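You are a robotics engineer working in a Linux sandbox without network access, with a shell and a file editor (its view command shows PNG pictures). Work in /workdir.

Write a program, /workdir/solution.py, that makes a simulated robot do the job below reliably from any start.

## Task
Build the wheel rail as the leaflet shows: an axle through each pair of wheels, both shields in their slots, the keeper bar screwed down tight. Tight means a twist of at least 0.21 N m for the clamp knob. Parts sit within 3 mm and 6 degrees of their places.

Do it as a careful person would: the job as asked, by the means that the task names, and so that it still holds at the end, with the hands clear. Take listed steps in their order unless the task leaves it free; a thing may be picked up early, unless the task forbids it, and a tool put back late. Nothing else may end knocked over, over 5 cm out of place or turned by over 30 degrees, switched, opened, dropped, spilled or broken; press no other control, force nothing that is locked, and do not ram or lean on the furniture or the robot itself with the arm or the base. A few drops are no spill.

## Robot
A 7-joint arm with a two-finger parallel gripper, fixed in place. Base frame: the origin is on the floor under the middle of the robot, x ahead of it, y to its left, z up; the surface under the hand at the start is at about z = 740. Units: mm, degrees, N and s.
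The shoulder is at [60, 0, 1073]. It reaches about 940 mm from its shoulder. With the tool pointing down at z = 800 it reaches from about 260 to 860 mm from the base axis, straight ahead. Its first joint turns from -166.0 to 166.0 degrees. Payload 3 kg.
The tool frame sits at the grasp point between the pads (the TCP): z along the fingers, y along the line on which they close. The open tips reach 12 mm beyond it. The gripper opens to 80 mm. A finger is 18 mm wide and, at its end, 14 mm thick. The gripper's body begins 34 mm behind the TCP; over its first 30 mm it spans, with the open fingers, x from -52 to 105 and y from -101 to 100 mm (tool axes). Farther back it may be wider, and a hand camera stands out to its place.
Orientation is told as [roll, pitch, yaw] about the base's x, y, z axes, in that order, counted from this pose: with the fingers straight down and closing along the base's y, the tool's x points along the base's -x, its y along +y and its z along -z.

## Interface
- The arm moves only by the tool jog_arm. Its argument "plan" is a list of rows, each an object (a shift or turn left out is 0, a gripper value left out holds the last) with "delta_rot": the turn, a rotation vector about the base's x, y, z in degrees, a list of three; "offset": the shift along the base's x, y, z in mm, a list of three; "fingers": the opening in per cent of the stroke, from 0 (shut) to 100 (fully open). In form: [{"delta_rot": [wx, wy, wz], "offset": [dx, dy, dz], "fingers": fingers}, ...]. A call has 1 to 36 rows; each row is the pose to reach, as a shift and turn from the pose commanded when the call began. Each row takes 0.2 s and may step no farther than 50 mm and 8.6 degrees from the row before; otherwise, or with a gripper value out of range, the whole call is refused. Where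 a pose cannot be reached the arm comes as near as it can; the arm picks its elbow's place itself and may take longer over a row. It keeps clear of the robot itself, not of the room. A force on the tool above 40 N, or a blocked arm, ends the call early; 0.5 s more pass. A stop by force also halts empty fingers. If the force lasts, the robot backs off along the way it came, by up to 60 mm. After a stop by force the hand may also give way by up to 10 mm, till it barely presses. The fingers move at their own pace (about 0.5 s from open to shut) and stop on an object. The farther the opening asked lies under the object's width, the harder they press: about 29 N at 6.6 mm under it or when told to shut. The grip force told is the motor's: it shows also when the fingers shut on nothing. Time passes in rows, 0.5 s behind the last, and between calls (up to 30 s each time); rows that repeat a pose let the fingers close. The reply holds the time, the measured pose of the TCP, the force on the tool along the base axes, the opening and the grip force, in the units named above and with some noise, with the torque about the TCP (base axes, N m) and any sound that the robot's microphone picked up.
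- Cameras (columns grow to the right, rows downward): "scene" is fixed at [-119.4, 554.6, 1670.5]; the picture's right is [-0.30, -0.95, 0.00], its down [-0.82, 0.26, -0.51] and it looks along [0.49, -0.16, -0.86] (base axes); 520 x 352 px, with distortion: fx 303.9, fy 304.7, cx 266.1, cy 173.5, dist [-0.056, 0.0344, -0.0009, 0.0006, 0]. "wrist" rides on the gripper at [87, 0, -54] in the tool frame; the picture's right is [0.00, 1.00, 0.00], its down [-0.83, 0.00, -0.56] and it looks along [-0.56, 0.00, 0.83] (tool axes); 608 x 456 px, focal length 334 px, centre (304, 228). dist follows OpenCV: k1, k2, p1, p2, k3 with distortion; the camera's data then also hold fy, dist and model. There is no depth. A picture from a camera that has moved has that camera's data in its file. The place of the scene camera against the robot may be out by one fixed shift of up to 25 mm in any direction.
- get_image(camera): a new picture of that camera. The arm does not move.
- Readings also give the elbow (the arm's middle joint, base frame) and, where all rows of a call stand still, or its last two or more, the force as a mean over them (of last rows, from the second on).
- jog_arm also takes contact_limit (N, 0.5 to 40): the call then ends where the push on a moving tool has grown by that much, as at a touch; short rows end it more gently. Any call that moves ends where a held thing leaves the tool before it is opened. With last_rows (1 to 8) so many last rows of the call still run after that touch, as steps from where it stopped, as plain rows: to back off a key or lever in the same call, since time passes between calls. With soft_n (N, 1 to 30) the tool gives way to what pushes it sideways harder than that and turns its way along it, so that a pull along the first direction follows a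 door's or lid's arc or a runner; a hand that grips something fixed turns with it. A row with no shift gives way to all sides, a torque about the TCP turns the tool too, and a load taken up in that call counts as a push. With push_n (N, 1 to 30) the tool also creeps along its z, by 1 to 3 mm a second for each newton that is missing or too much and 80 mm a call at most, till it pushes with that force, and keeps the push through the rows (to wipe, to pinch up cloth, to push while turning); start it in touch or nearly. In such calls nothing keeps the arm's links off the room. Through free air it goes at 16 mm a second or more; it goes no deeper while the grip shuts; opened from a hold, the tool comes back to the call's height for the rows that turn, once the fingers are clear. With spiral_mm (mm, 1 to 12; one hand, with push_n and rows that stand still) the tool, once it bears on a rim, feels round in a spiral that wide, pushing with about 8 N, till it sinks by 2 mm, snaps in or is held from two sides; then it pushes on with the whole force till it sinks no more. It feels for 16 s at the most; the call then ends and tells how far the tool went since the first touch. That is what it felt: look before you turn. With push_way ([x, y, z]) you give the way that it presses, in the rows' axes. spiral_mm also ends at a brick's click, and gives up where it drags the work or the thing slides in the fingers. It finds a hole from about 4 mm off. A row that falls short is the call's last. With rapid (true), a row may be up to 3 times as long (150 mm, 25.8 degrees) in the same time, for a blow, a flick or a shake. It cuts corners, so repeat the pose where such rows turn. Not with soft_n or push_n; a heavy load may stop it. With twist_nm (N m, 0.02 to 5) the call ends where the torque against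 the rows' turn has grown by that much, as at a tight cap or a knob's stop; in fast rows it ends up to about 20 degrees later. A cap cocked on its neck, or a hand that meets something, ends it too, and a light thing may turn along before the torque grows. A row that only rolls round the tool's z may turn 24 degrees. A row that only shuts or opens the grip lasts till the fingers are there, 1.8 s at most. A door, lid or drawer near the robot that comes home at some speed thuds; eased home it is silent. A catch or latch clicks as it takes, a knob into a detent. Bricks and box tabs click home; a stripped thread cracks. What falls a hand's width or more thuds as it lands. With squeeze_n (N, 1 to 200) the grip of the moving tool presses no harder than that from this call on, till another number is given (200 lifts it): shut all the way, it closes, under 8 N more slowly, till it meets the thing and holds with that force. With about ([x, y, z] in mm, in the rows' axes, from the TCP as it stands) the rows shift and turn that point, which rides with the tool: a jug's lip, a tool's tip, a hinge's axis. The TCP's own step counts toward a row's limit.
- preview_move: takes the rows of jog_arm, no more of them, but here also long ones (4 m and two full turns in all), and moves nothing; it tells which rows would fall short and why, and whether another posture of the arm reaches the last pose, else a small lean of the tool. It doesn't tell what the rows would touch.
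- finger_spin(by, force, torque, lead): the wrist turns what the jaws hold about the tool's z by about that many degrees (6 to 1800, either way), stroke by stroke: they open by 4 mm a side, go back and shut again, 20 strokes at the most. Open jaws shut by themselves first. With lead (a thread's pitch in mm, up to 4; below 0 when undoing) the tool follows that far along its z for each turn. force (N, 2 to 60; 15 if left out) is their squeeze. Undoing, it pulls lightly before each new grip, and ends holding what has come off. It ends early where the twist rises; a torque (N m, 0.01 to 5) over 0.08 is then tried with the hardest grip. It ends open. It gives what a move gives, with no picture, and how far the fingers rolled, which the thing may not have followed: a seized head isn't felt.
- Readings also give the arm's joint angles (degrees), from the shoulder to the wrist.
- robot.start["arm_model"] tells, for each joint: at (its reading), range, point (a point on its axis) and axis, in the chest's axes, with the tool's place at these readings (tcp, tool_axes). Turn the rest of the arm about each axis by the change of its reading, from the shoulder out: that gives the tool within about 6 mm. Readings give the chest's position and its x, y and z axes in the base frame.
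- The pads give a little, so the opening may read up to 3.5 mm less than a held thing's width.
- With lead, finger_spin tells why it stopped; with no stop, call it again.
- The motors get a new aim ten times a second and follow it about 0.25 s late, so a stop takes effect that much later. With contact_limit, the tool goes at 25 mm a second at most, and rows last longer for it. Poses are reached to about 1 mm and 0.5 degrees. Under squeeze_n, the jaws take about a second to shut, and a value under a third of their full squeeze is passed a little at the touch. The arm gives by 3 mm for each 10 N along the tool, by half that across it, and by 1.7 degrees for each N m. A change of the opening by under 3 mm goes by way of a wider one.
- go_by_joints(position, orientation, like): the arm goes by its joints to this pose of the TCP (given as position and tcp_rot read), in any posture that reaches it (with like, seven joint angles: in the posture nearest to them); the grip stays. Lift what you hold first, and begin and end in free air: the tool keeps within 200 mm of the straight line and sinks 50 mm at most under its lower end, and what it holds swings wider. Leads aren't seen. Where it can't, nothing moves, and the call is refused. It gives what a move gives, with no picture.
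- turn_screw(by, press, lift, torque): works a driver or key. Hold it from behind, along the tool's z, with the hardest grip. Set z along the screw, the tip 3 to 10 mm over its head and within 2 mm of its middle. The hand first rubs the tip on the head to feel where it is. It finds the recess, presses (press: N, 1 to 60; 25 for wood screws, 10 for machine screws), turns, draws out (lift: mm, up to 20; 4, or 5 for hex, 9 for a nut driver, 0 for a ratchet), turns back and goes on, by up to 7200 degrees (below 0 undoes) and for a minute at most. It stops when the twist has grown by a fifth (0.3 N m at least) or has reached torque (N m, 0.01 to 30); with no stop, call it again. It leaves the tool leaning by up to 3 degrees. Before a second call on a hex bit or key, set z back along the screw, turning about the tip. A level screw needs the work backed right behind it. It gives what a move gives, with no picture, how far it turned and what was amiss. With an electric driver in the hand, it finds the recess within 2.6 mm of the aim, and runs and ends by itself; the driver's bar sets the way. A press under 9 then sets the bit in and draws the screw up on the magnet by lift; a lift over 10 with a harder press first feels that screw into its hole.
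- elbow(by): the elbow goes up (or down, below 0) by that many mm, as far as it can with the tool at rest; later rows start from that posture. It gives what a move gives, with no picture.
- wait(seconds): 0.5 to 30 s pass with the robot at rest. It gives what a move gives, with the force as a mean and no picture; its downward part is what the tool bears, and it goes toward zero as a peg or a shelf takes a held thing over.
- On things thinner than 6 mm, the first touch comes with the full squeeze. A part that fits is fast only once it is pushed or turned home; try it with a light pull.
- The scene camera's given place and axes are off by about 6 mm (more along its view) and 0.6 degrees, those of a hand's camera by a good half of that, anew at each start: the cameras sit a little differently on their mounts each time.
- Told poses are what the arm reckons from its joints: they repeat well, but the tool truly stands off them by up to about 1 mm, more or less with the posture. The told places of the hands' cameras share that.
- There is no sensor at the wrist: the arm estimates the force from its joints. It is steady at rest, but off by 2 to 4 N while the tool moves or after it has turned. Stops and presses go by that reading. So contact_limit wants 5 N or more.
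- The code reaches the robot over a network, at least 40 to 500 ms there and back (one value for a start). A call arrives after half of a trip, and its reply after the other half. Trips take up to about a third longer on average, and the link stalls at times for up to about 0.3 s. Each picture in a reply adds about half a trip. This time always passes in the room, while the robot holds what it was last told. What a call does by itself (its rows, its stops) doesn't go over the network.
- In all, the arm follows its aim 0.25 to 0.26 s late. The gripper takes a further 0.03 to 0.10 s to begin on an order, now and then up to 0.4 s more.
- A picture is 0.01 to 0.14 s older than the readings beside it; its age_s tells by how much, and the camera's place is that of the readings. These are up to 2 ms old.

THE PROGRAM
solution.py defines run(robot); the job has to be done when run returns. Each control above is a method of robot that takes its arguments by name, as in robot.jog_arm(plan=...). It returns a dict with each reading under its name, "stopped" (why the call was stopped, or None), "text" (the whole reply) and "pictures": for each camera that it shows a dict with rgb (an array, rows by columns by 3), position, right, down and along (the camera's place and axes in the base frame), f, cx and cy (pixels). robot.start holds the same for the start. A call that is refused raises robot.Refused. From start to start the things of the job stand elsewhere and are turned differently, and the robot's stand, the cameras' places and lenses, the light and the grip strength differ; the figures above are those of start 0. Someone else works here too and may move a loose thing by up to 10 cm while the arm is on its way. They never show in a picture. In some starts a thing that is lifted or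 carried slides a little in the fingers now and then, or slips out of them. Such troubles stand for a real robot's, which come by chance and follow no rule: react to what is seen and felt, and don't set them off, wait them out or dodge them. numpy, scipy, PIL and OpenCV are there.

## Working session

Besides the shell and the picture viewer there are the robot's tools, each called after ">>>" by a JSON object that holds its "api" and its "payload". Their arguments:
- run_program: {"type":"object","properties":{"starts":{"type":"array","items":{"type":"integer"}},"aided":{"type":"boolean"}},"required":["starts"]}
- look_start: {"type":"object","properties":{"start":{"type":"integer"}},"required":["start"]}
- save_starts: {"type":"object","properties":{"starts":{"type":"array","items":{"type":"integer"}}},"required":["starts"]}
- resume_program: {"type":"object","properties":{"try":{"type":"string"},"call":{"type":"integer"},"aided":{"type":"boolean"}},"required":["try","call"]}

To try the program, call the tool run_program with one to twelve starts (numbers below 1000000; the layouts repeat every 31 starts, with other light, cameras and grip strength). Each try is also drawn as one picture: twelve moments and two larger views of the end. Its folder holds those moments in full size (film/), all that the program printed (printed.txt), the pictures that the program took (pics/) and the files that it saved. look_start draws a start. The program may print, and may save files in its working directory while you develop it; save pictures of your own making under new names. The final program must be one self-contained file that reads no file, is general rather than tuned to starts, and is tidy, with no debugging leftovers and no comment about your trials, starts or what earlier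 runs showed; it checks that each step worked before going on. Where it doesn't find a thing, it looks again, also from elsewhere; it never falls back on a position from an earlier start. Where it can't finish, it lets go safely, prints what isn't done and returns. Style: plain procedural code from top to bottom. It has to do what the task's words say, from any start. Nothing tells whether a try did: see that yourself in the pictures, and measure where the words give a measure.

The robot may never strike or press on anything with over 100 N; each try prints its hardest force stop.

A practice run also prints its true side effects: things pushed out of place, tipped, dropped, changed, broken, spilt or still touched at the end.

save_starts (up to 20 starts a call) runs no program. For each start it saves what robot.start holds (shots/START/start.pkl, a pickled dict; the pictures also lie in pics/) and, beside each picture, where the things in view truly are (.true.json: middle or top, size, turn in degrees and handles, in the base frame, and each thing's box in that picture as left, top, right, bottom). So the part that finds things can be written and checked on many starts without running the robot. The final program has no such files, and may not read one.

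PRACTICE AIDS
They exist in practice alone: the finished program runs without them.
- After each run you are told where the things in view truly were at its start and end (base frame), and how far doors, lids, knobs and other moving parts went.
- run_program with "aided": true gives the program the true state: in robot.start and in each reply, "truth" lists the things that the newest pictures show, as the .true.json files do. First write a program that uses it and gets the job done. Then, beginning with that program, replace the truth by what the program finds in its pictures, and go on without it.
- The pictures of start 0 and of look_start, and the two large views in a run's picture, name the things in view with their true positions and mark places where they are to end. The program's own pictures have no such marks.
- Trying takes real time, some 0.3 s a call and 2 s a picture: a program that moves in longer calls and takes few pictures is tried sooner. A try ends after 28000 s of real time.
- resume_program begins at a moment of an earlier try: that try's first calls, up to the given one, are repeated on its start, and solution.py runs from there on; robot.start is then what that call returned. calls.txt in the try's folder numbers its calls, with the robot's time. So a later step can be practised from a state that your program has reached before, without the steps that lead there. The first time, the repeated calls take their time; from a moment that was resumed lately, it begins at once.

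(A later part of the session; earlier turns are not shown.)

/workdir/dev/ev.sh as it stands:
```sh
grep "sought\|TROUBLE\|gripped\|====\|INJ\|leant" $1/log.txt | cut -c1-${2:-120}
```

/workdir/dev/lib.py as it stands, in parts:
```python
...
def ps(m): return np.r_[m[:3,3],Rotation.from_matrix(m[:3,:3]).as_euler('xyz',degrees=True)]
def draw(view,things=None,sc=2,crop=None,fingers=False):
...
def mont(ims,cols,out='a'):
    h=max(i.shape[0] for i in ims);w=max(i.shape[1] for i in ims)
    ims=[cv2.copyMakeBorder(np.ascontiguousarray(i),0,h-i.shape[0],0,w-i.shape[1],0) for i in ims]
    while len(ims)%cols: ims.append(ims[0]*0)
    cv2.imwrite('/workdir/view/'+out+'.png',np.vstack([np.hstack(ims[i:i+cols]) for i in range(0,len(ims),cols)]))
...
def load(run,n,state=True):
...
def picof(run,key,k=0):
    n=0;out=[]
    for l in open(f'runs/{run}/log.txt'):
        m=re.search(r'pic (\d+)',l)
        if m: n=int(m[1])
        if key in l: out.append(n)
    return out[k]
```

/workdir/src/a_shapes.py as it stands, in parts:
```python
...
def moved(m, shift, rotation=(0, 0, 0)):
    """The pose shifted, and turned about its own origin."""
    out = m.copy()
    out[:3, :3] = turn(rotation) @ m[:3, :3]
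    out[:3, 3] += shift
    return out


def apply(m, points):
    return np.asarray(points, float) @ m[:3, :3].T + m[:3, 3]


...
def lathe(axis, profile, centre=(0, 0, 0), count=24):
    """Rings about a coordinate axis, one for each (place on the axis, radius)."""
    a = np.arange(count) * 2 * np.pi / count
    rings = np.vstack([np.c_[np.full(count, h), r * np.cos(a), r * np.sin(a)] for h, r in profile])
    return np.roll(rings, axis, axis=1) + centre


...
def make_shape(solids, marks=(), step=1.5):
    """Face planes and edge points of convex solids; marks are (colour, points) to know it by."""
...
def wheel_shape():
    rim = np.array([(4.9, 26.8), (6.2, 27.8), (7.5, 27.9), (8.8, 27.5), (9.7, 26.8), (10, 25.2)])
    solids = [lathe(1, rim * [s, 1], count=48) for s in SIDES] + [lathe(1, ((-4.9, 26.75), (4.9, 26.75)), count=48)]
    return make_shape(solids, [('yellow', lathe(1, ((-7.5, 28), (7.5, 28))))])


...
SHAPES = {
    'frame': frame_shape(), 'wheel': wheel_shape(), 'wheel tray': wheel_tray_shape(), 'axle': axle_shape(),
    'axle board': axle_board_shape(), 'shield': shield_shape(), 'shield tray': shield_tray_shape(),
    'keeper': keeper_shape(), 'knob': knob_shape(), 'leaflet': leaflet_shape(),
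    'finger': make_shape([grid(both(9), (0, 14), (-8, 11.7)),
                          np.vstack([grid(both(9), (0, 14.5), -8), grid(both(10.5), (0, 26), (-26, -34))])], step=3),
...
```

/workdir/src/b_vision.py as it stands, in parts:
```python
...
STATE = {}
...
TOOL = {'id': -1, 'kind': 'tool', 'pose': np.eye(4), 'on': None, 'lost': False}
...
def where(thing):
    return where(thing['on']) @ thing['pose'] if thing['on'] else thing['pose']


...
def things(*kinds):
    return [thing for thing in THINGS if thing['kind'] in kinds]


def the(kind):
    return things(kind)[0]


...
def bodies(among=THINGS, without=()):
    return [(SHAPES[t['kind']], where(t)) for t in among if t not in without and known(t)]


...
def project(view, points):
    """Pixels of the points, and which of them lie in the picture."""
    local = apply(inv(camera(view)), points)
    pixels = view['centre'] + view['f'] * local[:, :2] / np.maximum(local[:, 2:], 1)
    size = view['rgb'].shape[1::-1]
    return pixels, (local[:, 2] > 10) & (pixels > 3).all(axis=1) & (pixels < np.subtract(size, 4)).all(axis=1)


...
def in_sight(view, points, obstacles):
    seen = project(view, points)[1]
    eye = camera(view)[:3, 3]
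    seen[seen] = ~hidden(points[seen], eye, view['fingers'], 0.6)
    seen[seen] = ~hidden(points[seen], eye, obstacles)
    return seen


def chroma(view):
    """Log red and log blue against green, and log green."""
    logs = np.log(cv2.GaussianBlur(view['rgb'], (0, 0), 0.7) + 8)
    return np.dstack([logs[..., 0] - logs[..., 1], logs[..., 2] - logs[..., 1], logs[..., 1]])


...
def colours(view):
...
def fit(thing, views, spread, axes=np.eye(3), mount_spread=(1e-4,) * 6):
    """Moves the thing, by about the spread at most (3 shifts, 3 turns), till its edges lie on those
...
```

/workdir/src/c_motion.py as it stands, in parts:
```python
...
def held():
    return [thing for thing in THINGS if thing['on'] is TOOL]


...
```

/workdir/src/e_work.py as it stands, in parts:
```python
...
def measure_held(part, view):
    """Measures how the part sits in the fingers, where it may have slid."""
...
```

```bash
cd /workdir; sh dev/ev.sh runs/027_start51 | sed -n 14,40p;  python - <<'E'
exec(open('dev/lib.py').read())
ims=[]
for n in (75,79):
    v=load('027_start51',n); ims.append(draw(v,[],sc=1)); 
    for s in things('shield'):
        P=apply(where(s),SHAPES['shield']['marks'][0][1]);P=P[in_sight(v,P,bodies(without=[s]))]
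        if len(P): c,r=project(v,P)[0].round().astype(int).T;print(np.percentile((chroma(v)-STATE['cast'])[r,c],[10,50,90],axis=0).T.ravel())
ims.append(np.uint8(colours(v)['green'][::-1,::-1,None]*np.ones(3)*255))
n=picof('027_start58','cannot get at',1)
for m in (n-2,n-1,n):
    v=load('027_start58',m); ims.append(draw(v,things('leaflet'),sc=1))
mont(ims,3);print(STATE['cast'],ps(inv(where(the('frame')))@where(the('leaflet'))))
E
```

```text
455 sought wheel True [754.6 3.72 749.3 -89.2 0.00 53.2]
471 gripped wheel 55.60 [-0.43 0.08 -0.17] [694.5 0.55 756.1 82.9 -48.5 7.01] False
499 sought wheel True [758.6 1.66 749.7 -88.7 0.00 -26.4]
516 gripped wheel 55.20 [-0.41 0.01 0.01] [698.7 0.37 756.0 71.5 -45.6 16.1] False
540 sought wheel True [761.1 1.99 749.7 -88.6 0.00 -40.6]
557 gripped wheel 55.20 [0.09 0.27 0.14] [700.6 0.39 756.1 79.6 -47.8 9.72] False
582 sought wheel True [754.0 38.5 768.7 0.32 0.00 -160.8]
595 gripped wheel 19.70 [0.27 -0.05 -0.23] [694.7 3.20 789.9 15.9 -0.29 -0.32] True
610 ==== DONE 7 wheel
624 gripped wheel 55.20 [-0.52 -0.02 0.19] [872.9 76.1 782.0 -27.4 2.49 -28.8] False
644 gripped wheel 19.70 [-0.54 0.15 0.17] [667.6 75.9 800.4 66.0 0.00 -0.00] True
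659 ==== DONE 8 wheel
669 gripped axle 6.90 [-0.09 -0.42 -0.61] [727.8 27.0 766.4 11.9 0.00 -0.00] True
696 ==== DONE 9 axle
706 gripped axle 7.10 [0.17 -0.26 0.09] [739.2 23.7 766.4 15.4 0.00 -0.00] True
734 ==== DONE 10 axle
744 gripped axle 7.10 [-0.35 0.24 0.09] [752.1 20.6 766.4 18.6 0.00 -0.00] True
771 ==== DONE 11 axle
781 gripped axle 7.10 [0.08 0.09 0.29] [767.2 17.4 766.4 21.8 0.00 -0.00] True
807 ==== DONE 12 axle
821 gripped shield 3.40 [-0.15 0.10 0.67] [395.1 54.5 788.4 81.0 -0.00 0.00] True
849 ==== DONE 13 shield
852 TROUBLE the shield is not where it should be [357.1 394.3 901.9 179.8 -26.0 -134.5] 79.80
861 sought shield False [319.1 351.9 768.4 0.00 -0.00 -44.5]
881 gripped shield 3.40 [-0.12 0.14 -0.09] [437.0 53.6 788.4 81.9 -0.00 -0.00] True
908 ==== DONE 14 shield
921 gripped keeper 16.00 [0.60 -0.03 -0.34] [495.1 56.7 780.9 74.3 -0.09 0.02] True
[-0.14 -0.12 -0.11 -0.03 -0.02 -0.01  0.25  0.3   0.33]
[-0.14 -0.07 -0.05 -0.06 -0.04 -0.02 -0.43 -0.36  0.24]
[-0.11 -0.06 -0.02  0.    0.05  0.07  0.35  0.36  0.36]
[ 0.06 -0.15  4.69] [ 20.08 137.43  -0.05  -0.01   0.05   4.25]
```

View /workdir/view/a.png

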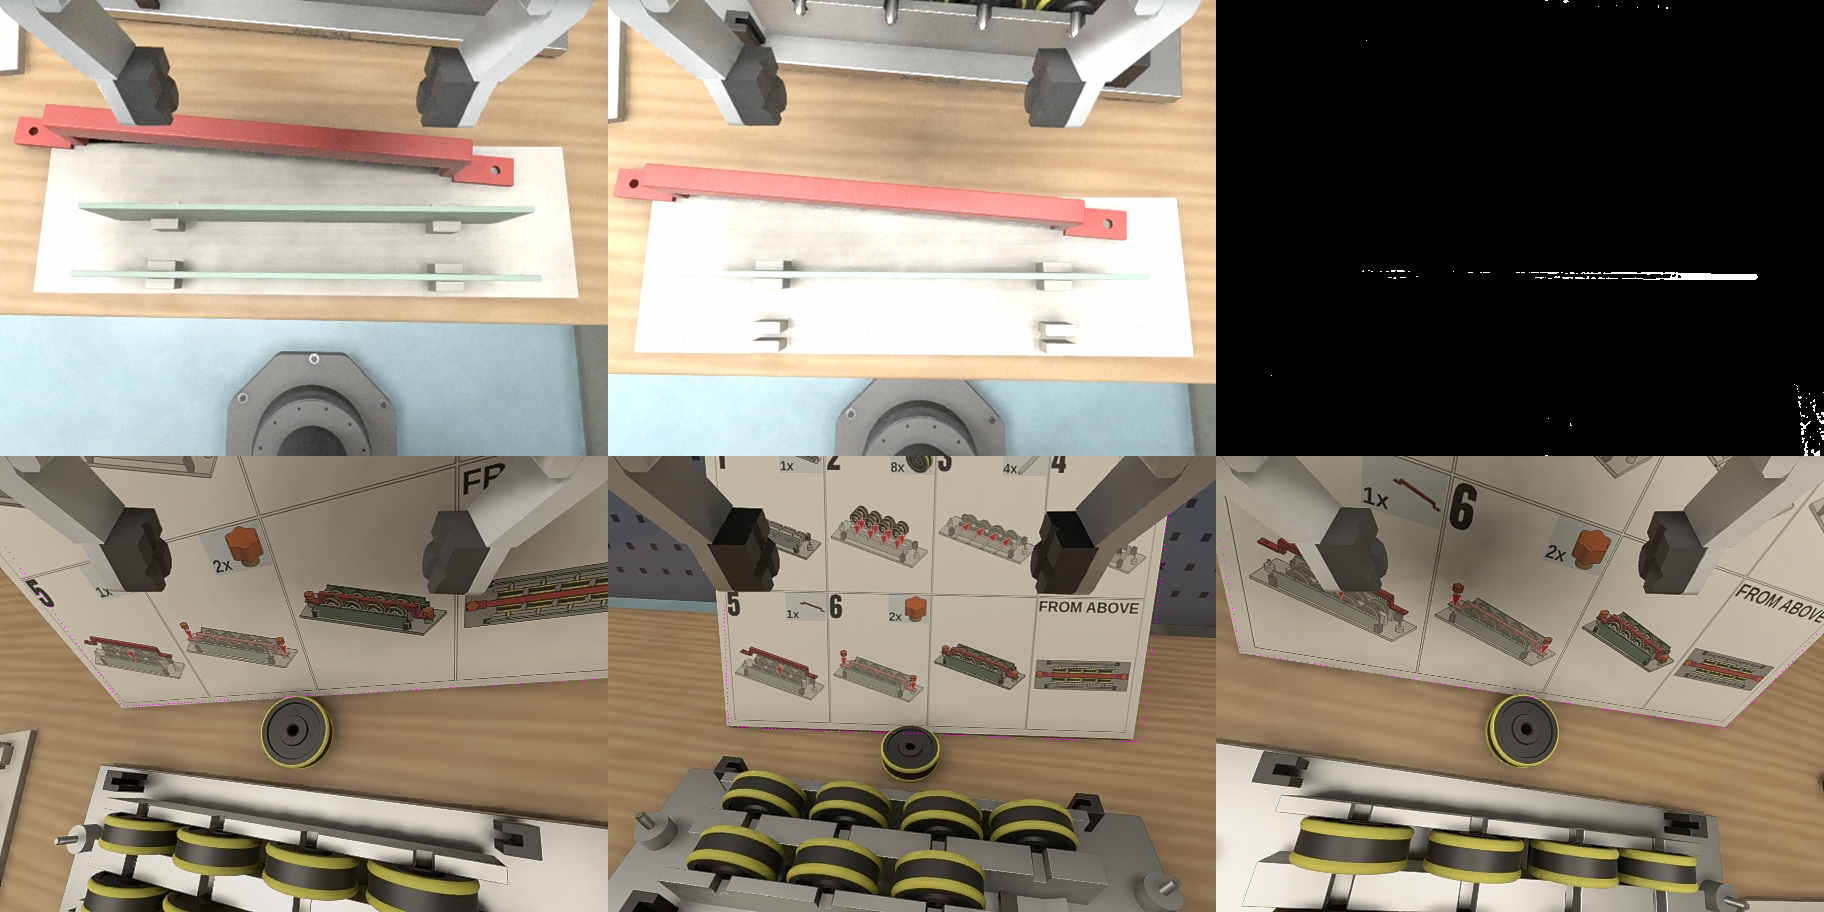

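```bash
cd /workdir; n=$(grep -n "==== DONE 6" runs/027_start51/log.txt | cut -d: -f1); tail -n +$n runs/027_start51/log.txt | grep -v "fallen wheel\|    \. [0-9]\|measure" | head -64 | cut -c1-110; tail -n +$n runs/027_start51/log.txt | grep -m1 -A12 gripped | cut -c1-170
```

```text
184 ==== DONE 6 wheel
188   pic 28
197 gripped wheel 55.00 [0.48 0.00 0.39] [842.3 70.5 784.4 -21.0 24.9 -19.3] False
201   pic 29
201     . fits [0.51 0.46 0.30 0.21 0.18]
201 held wheel 0.51 [0.00 0.47 1.20] [0.00 -4.55 0.00]
204 entry [-0.55 0.06 -11.8 0.21 -0.15 0.11]
206 lowered 0.00 6.79
214 lowered 1.20 6.49
223 lowered 2 5.49
232 lowered 3 4.99
234   pic 30
234     . fits [0.68 0.39 0.35 0.28 0.29]
234 held wheel 0.68 [0.00 0.01 -1.62] [-0.01 6.71 -0.00]
236 entry [-1.41 -0.57 -11.6 -0.22 -0.04 -0.03]
238 lowered 0.00 7.79
247 lowered 1.20 7.29
256 lowered 2 6.99
264 lowered 3 6.69
267   pic 31
267     . fits [0.76 0.41 0.34 0.28 0.23]
267 held wheel 0.76 [-0.00 -0.02 -0.76] [-0.00 3.26 -0.00]
269 entry [-2.02 -0.16 -11.3 -0.06 0.21 0.17]
271 lowered 0.00 7.84
280 lowered 1.20 7.34
289 lowered 2 7.04
298 lowered 3 7.24
300   pic 32
300     . fits [0.67 0.30 0.40 0.22 0.23]
300 held wheel 0.67 [-0.00 -0.04 -0.67] [-0.00 1.64 -0.00]
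302 entry [-3.07 0.14 -11.7 0.12 0.05 -0.24]
304 lowered 0.00 7.99
313 lowered 1.20 7.79
322 lowered 2 7.89
330 lowered 3 7.69
333   pic 33
333     . fits [0.69 0.35 0.37 0.25 0.24]
333 held wheel 0.69 [-0.00 -0.05 -0.24] [0.00 0.79 -0.00]
335 entry [-3.60 -0.65 -11.5 0.04 -0.06 -0.17]
337 lowered 0.00 7.93
346 lowered 1.20 7.63
355 lowered 2 7.43
364 lowered 3 7.33
366   pic 34
366     . fits [0.68 0.45 0.29 0.31 0.25]
366 held wheel 0.68 [-0.00 -0.06 -0.47] [-0.00 0.08 -0.00]
368 entry [-3.04 0.03 -10.9 -0.04 0.12 0.22]
371 lowered 0.00 7.88
380 lowered 1.20 7.68
388 lowered 2 7.58
397 lowered 3 7.48
400   pic 35
400     . fits [0.67 0.32 0.28 0.28 0.31]
400 held wheel 0.67 [-0.00 -0.05 -0.28] [-0.01 -0.45 0.00]
402 entry [-3.31 -0.54 -10.8 0.07 -0.22 0.28]
404 lowered 0.00 7.75
413 lowered 1.20 7.75
422 lowered 2 7.75
431 lowered 3 7.65
438   pic 36
438     . fits [0.72 0.32 0.27 0.31 0.19]
438 held wheel 0.72 [-0.00 0.01 -0.10] [0.00 -0.74 -0.00]
449   pic 37
452   pic 38
197 gripped wheel 55.00 [0.48 0.00 0.39] [842.3 70.5 784.4 -21.0 24.9 -19.3] False
198     . 4  [340.9 794.5 804.1] [-0.13 0.32 -0.45] [0.04 0.01 0.14] [0.5, 1.7, -2.0] 0.03 55.00 19.60 [58, 73, 17, 48, 15, 44, 1] 
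201     . 10  [222.8 649.2 882.3] [0.05 -0.51 0.30] [0.30 -0.11 -0.15] [1.6, -0.8, -2.8] 0.14 55.00 19.90 [80, 30, -3, 107, -4, 32, 28] 
201   pic 29
201     . fits [0.51 0.46 0.30 0.21 0.18]
201 held wheel 0.51 [0.00 0.47 1.20] [0.00 -4.55 0.00]
201 measure wheel tray 0.79 1.00 [-0.41 -0.17 0.00 0.00 0.00 -0.06]
204     . 4  [222.4 649.4 797.9] [-0.40 -0.41 -0.21] [-0.00 -0.25 -0.13] [1.2, 1.3, -1.2] 0.10 55.00 19.90 [77, 41, -1, 102, -2, 31, 27] 
204 entry [-0.55 0.06 -11.8 0.21 -0.15 0.11]
206     . 7 {'contact_limit': 7} [222.9 650.8 792.9] [0.10 0.99 7.79] [-0.00 -0.25 -0.13] [-1.5, -0.9, -2.0] 0.04 55.00 19.90 [77, 41, -1, 102, -2, 31, 27] ["stopped in r
206 lowered 0.00 6.79
213     . 31 {'contact_limit': 14} [223.3 649.4 793.0] [0.50 -0.41 2.40] [0.29 0.28 0.32] [1.6, 2.4, 4.9] 0.05 55.00 20.50 [76, 41, 0, 102, -2, 30, 26] 
214     . 3 {'contact_limit': 7} [223.3 649.0 792.6] [0.50 -0.81 7.49] [0.15 0.26 0.31] [-0.7, -0.4, 1.9] -0.02 55.00 20.20 [76, 41, 0, 102, -2, 30, 26] ["stopped in row 
```

```bash
cd /workdir; n=$(grep -n "pic 36" runs/027_start51/log.txt | cut -d: -f1); tail -n +$n runs/027_start51/log.txt | grep "held\|gripped\|sought\|lowered\|entry\|DONE" | head -24 | cut -c1-110; grep -h -A12 "gripped wheel 5" runs/02[5-7]*/log.txt | grep "gripped\|held\|lowered" | cut -c1-100 | head -50;  python - <<'E'
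exec(open('dev/lib.py').read())
ims=[]
log=lambda *a:0
for n in (28,29,30,36):
    v=load('027_start51',n); 
    if held(): measure_held(held()[0],v); print(ps(held()[0]['pose']))
    ims.append(draw(v,held() or things('wheel'),sc=2,crop=(80,0,530,330))); 
mont(ims,2)
E
```

```text
438 held wheel 0.72 [-0.00 0.01 -0.10] [0.00 -0.74 -0.00]
455 sought wheel True [754.6 3.72 749.3 -89.2 0.00 53.2]
471 gripped wheel 55.60 [-0.43 0.08 -0.17] [694.5 0.55 756.1 82.9 -48.5 7.01] False
479 held wheel 0.72 [-0.00 0.11 0.96] [0.00 3.58 -0.00]
499 sought wheel True [758.6 1.66 749.7 -88.7 0.00 -26.4]
516 gripped wheel 55.20 [-0.41 0.01 0.01] [698.7 0.37 756.0 71.5 -45.6 16.1] False
523 held wheel 0.73 [-0.00 0.11 1.08] [0.00 3.98 -0.00]
540 sought wheel True [761.1 1.99 749.7 -88.6 0.00 -40.6]
557 gripped wheel 55.20 [0.09 0.27 0.14] [700.6 0.39 756.1 79.6 -47.8 9.72] False
565 held wheel 0.93 [0.00 0.15 -0.52] [0.00 -0.73 0.00]
582 sought wheel True [754.0 38.5 768.7 0.32 0.00 -160.8]
595 gripped wheel 19.70 [0.27 -0.05 -0.23] [694.7 3.20 789.9 15.9 -0.29 -0.32] True
601 held wheel 0.86 [-0.30 0.06 -0.34] [-0.00 0.00 0.01]
604 entry [0.20 -0.04 -36.1 0.08 0.08 -0.10]
607 lowered 0.00 -0.48
610 ==== DONE 7 wheel
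624 gripped wheel 55.20 [-0.52 -0.02 0.19] [872.9 76.1 782.0 -27.4 2.49 -28.8] False
628 held wheel 0.83 [1.25 0.10 -1.11] [0.00 -2.03 -0.00]
630 entry [-4.78 0.53 -10.3 0.08 -0.03 -0.04]
632 lowered 0.00 1.27
644 gripped wheel 19.70 [-0.54 0.15 0.17] [667.6 75.9 800.4 66.0 0.00 -0.00] True
650 held wheel 0.90 [0.44 0.10 -0.64] [-0.02 0.00 0.03]
652 entry [-0.05 -0.54 -36.0 0.26 0.18 0.22]
655 lowered 0.00 -0.77
227 gripped wheel 55.10 [-0.37 0.53 0.11] [768.6 69.6 772.1 93.8 -49.7 -2.57] False
233 held wheel 0.91 [0.00 -0.05 -0.47] [0.00 -0.01 -0.00] [0.91 0.32 0.29 0.29 0.21]
301 gripped wheel 55.10 [0.01 -0.06 -0.05] [698.2 86.0 755.7 122.0 -43.1 -25.4] False
308 held wheel 0.87 [-0.00 -0.04 -0.37] [-0.00 0.26 0.00] [0.87 0.26 0.22 0.32 0.22]
87 gripped wheel 55.30 [0.20 0.14 -0.09] [646.3 77.5 753.8 36.8 0.94 -0.54] False
93 held wheel 0.86 [0.00 -0.11 -0.32] [0.08 1.06 -0.00] [0.86 0.82 0.40 0.39 0.24]
124 gripped wheel 54.90 [0.17 0.18 -0.44] [723.7 102.3 756.3 121.7 -42.7 -24.9] False
131 held wheel 0.75 [-0.00 0.02 -0.10] [0.00 2.45 -0.00] [0.75 0.24 0.24 0.28 0.18]
197 gripped wheel 55.00 [0.48 0.00 0.39] [842.3 70.5 784.4 -21.0 24.9 -19.3] False
201 held wheel 0.51 [0.00 0.47 1.20] [0.00 -4.55 0.00]
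206 lowered 0.00 6.79
471 gripped wheel 55.60 [-0.43 0.08 -0.17] [694.5 0.55 756.1 82.9 -48.5 7.01] False
479 held wheel 0.72 [-0.00 0.11 0.96] [0.00 3.58 -0.00]
516 gripped wheel 55.20 [-0.41 0.01 0.01] [698.7 0.37 756.0 71.5 -45.6 16.1] False
523 held wheel 0.73 [-0.00 0.11 1.08] [0.00 3.98 -0.00]
557 gripped wheel 55.20 [0.09 0.27 0.14] [700.6 0.39 756.1 79.6 -47.8 9.72] False
565 held wheel 0.93 [0.00 0.15 -0.52] [0.00 -0.73 0.00]
624 gripped wheel 55.20 [-0.52 -0.02 0.19] [872.9 76.1 782.0 -27.4 2.49 -28.8] False
628 held wheel 0.83 [1.25 0.10 -1.11] [0.00 -2.03 -0.00]
632 lowered 0.00 1.27
[  0.85  -0.73   6.65 174.55   0.   -90.  ]
[  0.85  -0.72   5.02 167.84  -0.01 -90.  ]
[  0.83  -0.94   2.5  163.27  -0.02 -90.  ]
```

View /workdir/view/a.png

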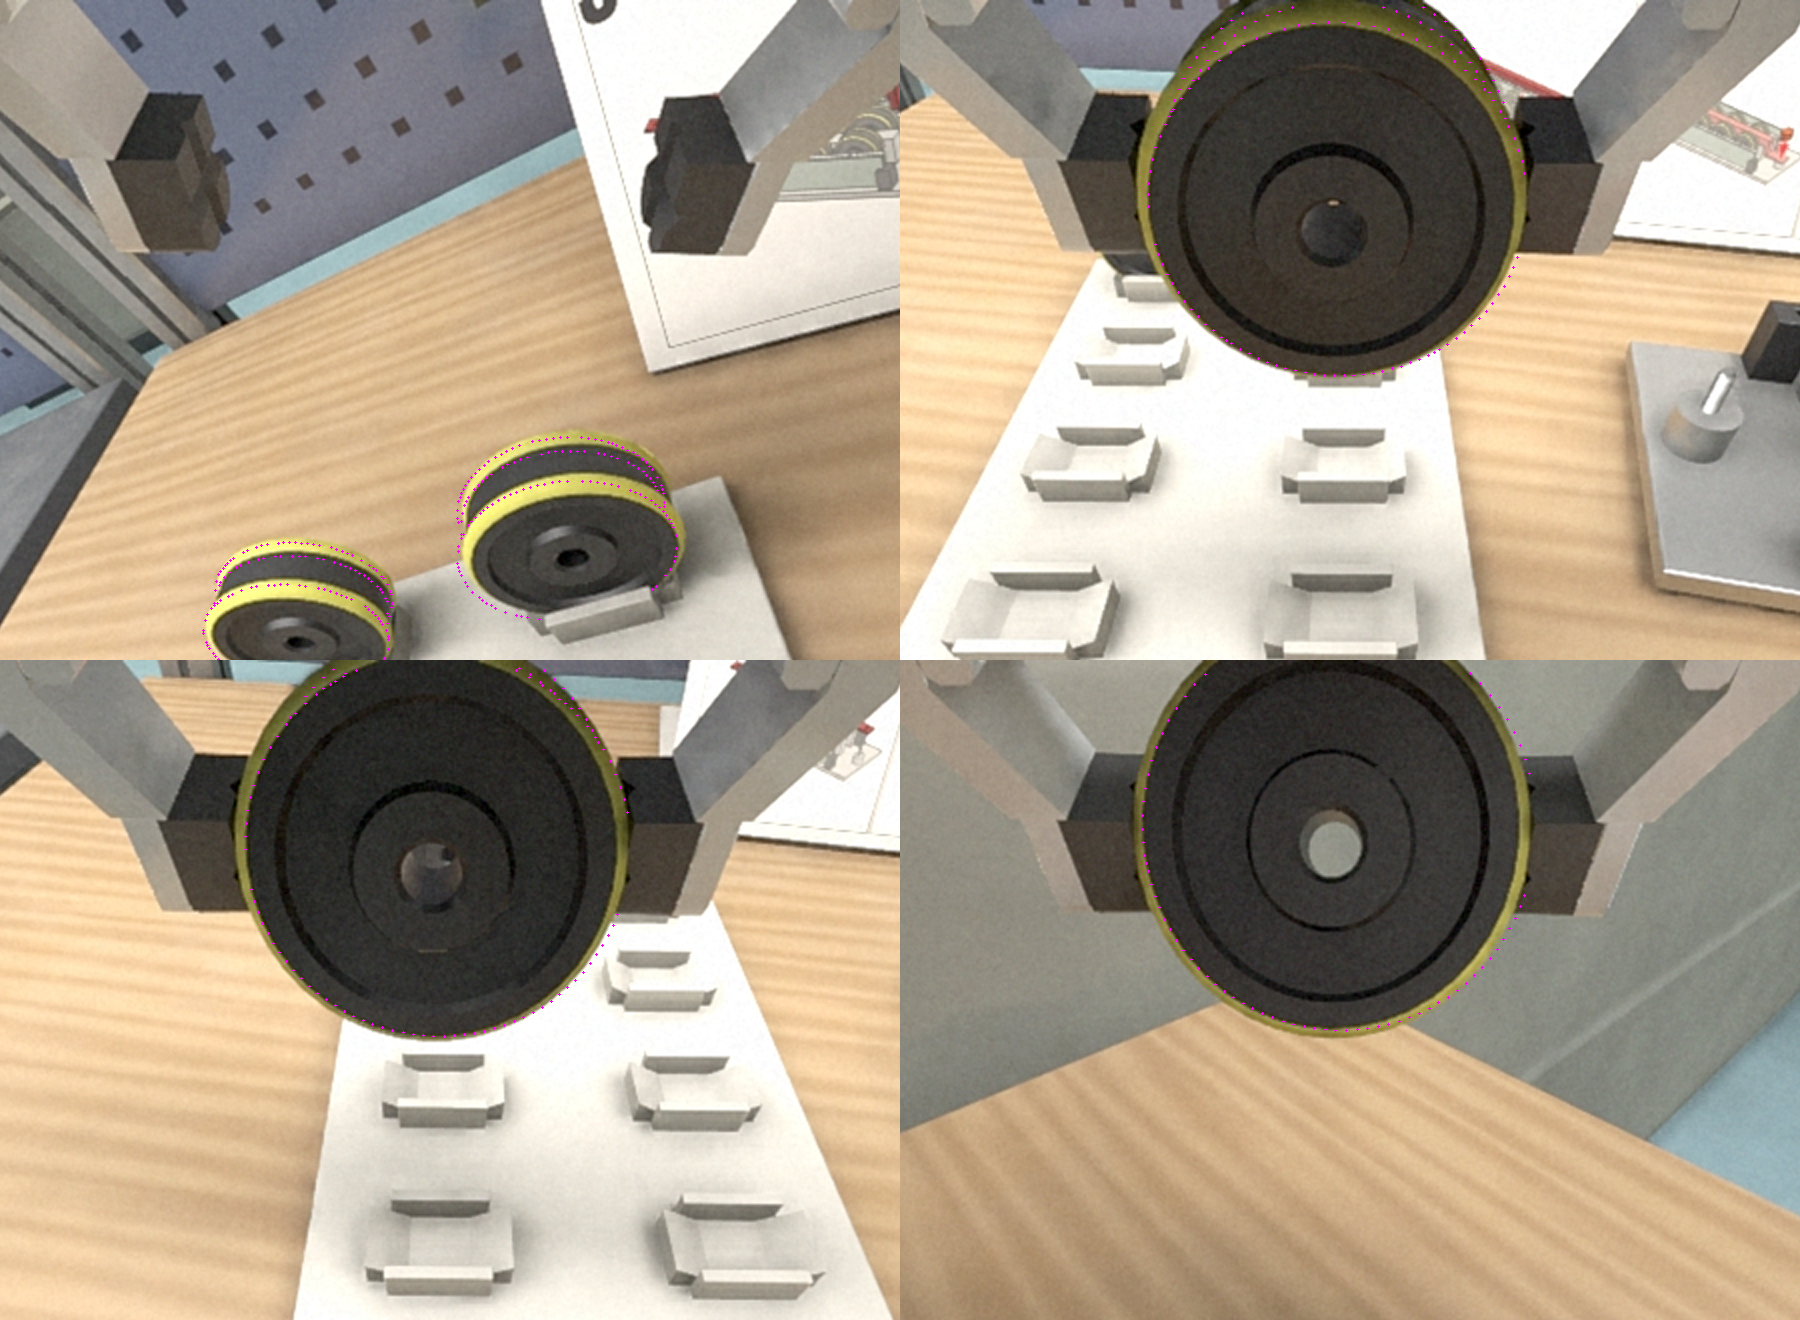

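```bash
cd /workdir; cat > dev/t_tread.py <<'E'
exec(open('dev/lib.py').read())
log=lambda *a:0
base=wheel_shape()
def ringed(rs):
    s=dict(base); s['edges']=np.vstack([base['edges']]+[make_shape([lathe(1,((-10,r),(10,r)))],step=0.8)['edges'] for r in rs]); return s
cases=[]
for run in sorted(glob.glob('runs/02[2-7]_*')):
    run=os.path.basename(run); n=0; tread=False
    if not os.path.exists(f'runs/{run}/log.txt'): continue
    for l in open(f'runs/{run}/log.txt'):
        m=re.search(r'pic (\d+)',l)
        if m: n=int(m[1])
        if 'gripped' in l: tread='gripped wheel 5' in l
        if tread and 'held wheel' in l: cases.append((run,n))
print(len(cases))
if __name__=='__main__':
    ims=[]
    for run,n in [c for c in cases if c[0]=='027_start51'][::1]:
        out=[]
        for rs in ((),(4.3,10,21)):
            SHAPES['wheel']=ringed(rs)
            v=load(run,n); p=held()[0]; g=p['pose']
            starts=[moved(g,(0,0,0),(0,a,0)) for a in (0,10,-10,20,-20,30,-30)]
            fits=[]
            for p['pose'] in starts: fits.append((fit(p,[v],(3,0.5,3,0.3,6,3),TOOL['pose'][:3,:3]),p['pose']))
            sh,p['pose']=max(fits,key=lambda f:f[0])
            out+=[round(sh,2),p['pose'][:3,3].round(1),round(np.degrees(np.arcsin(p['pose'][2,1])),1),round(np.degrees(np.arcsin(p['pose'][1,1])),1)]
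        print(n,round(np.degrees(np.arcsin(g[2,1])),1),*out); ims.append(draw(v,[p],sc=1.8,crop=(170,0,420,230)))
    mont(ims,4)
E
python dev/t_tread.py
```

```text
51
29 10.0 0.7 [ 0.8 -0.8  6.1] 7.8 2.4 0.53 [ 1.4 -1.   5.8] 16.0 -0.5
30 5.4 0.82 [-0.7 -0.6  5.7] 24.7 0.4 0.67 [ 0.6 -0.2  4.1] 18.9 -2.1
31 12.2 0.83 [ 0.6 -0.7  4.4] 16.3 0.5 0.57 [ 1.  -0.   4.1] 34.7 -0.7
32 15.4 0.79 [-0.  -0.6  4.4] 46.7 -0.2 0.56 [ 2.7 -0.6  2. ] 27.8 1.0
33 17.1 0.88 [ 0.  -0.6  4.2] 47.4 -0.1 0.63 [ 0.5 -0.1  4. ] 35.3 -1.4
34 17.8 0.86 [ 0.  -0.6  3.7] 47.4 -0.0 0.56 [ 2.8 -0.6  1.8] 37.3 0.6
35 17.9 0.8 [-0.1 -0.6  3.2] 18.9 0.1 0.58 [ 2.  -0.6  0.5] 20.2 -0.9
36 17.5 0.86 [-0.6 -0.6  3.6] 25.1 -0.2 0.61 [ 1.9 -0.6  0.5] 20.1 -1.1
41 40.0 1.0 [-7.3  0.3  7.7] 42.0 -0.3 0.71 [-3.1  0.   6. ] 43.9 -0.5
46 40.0 1.0 [-6.9  0.3  7.7] 42.3 -0.3 0.7 [-4.   0.1  4.1] 22.4 0.6
51 40.0 0.81 [-5.9  0.2  7.2] 47.9 -0.0 0.73 [-3.2  0.1  5.9] 41.7 -0.1
59 25.0 1.0 [-3.6  0.3  5.3] 23.5 -0.3 0.68 [-1.   0.1  3.8] 32.0 -0.2
```

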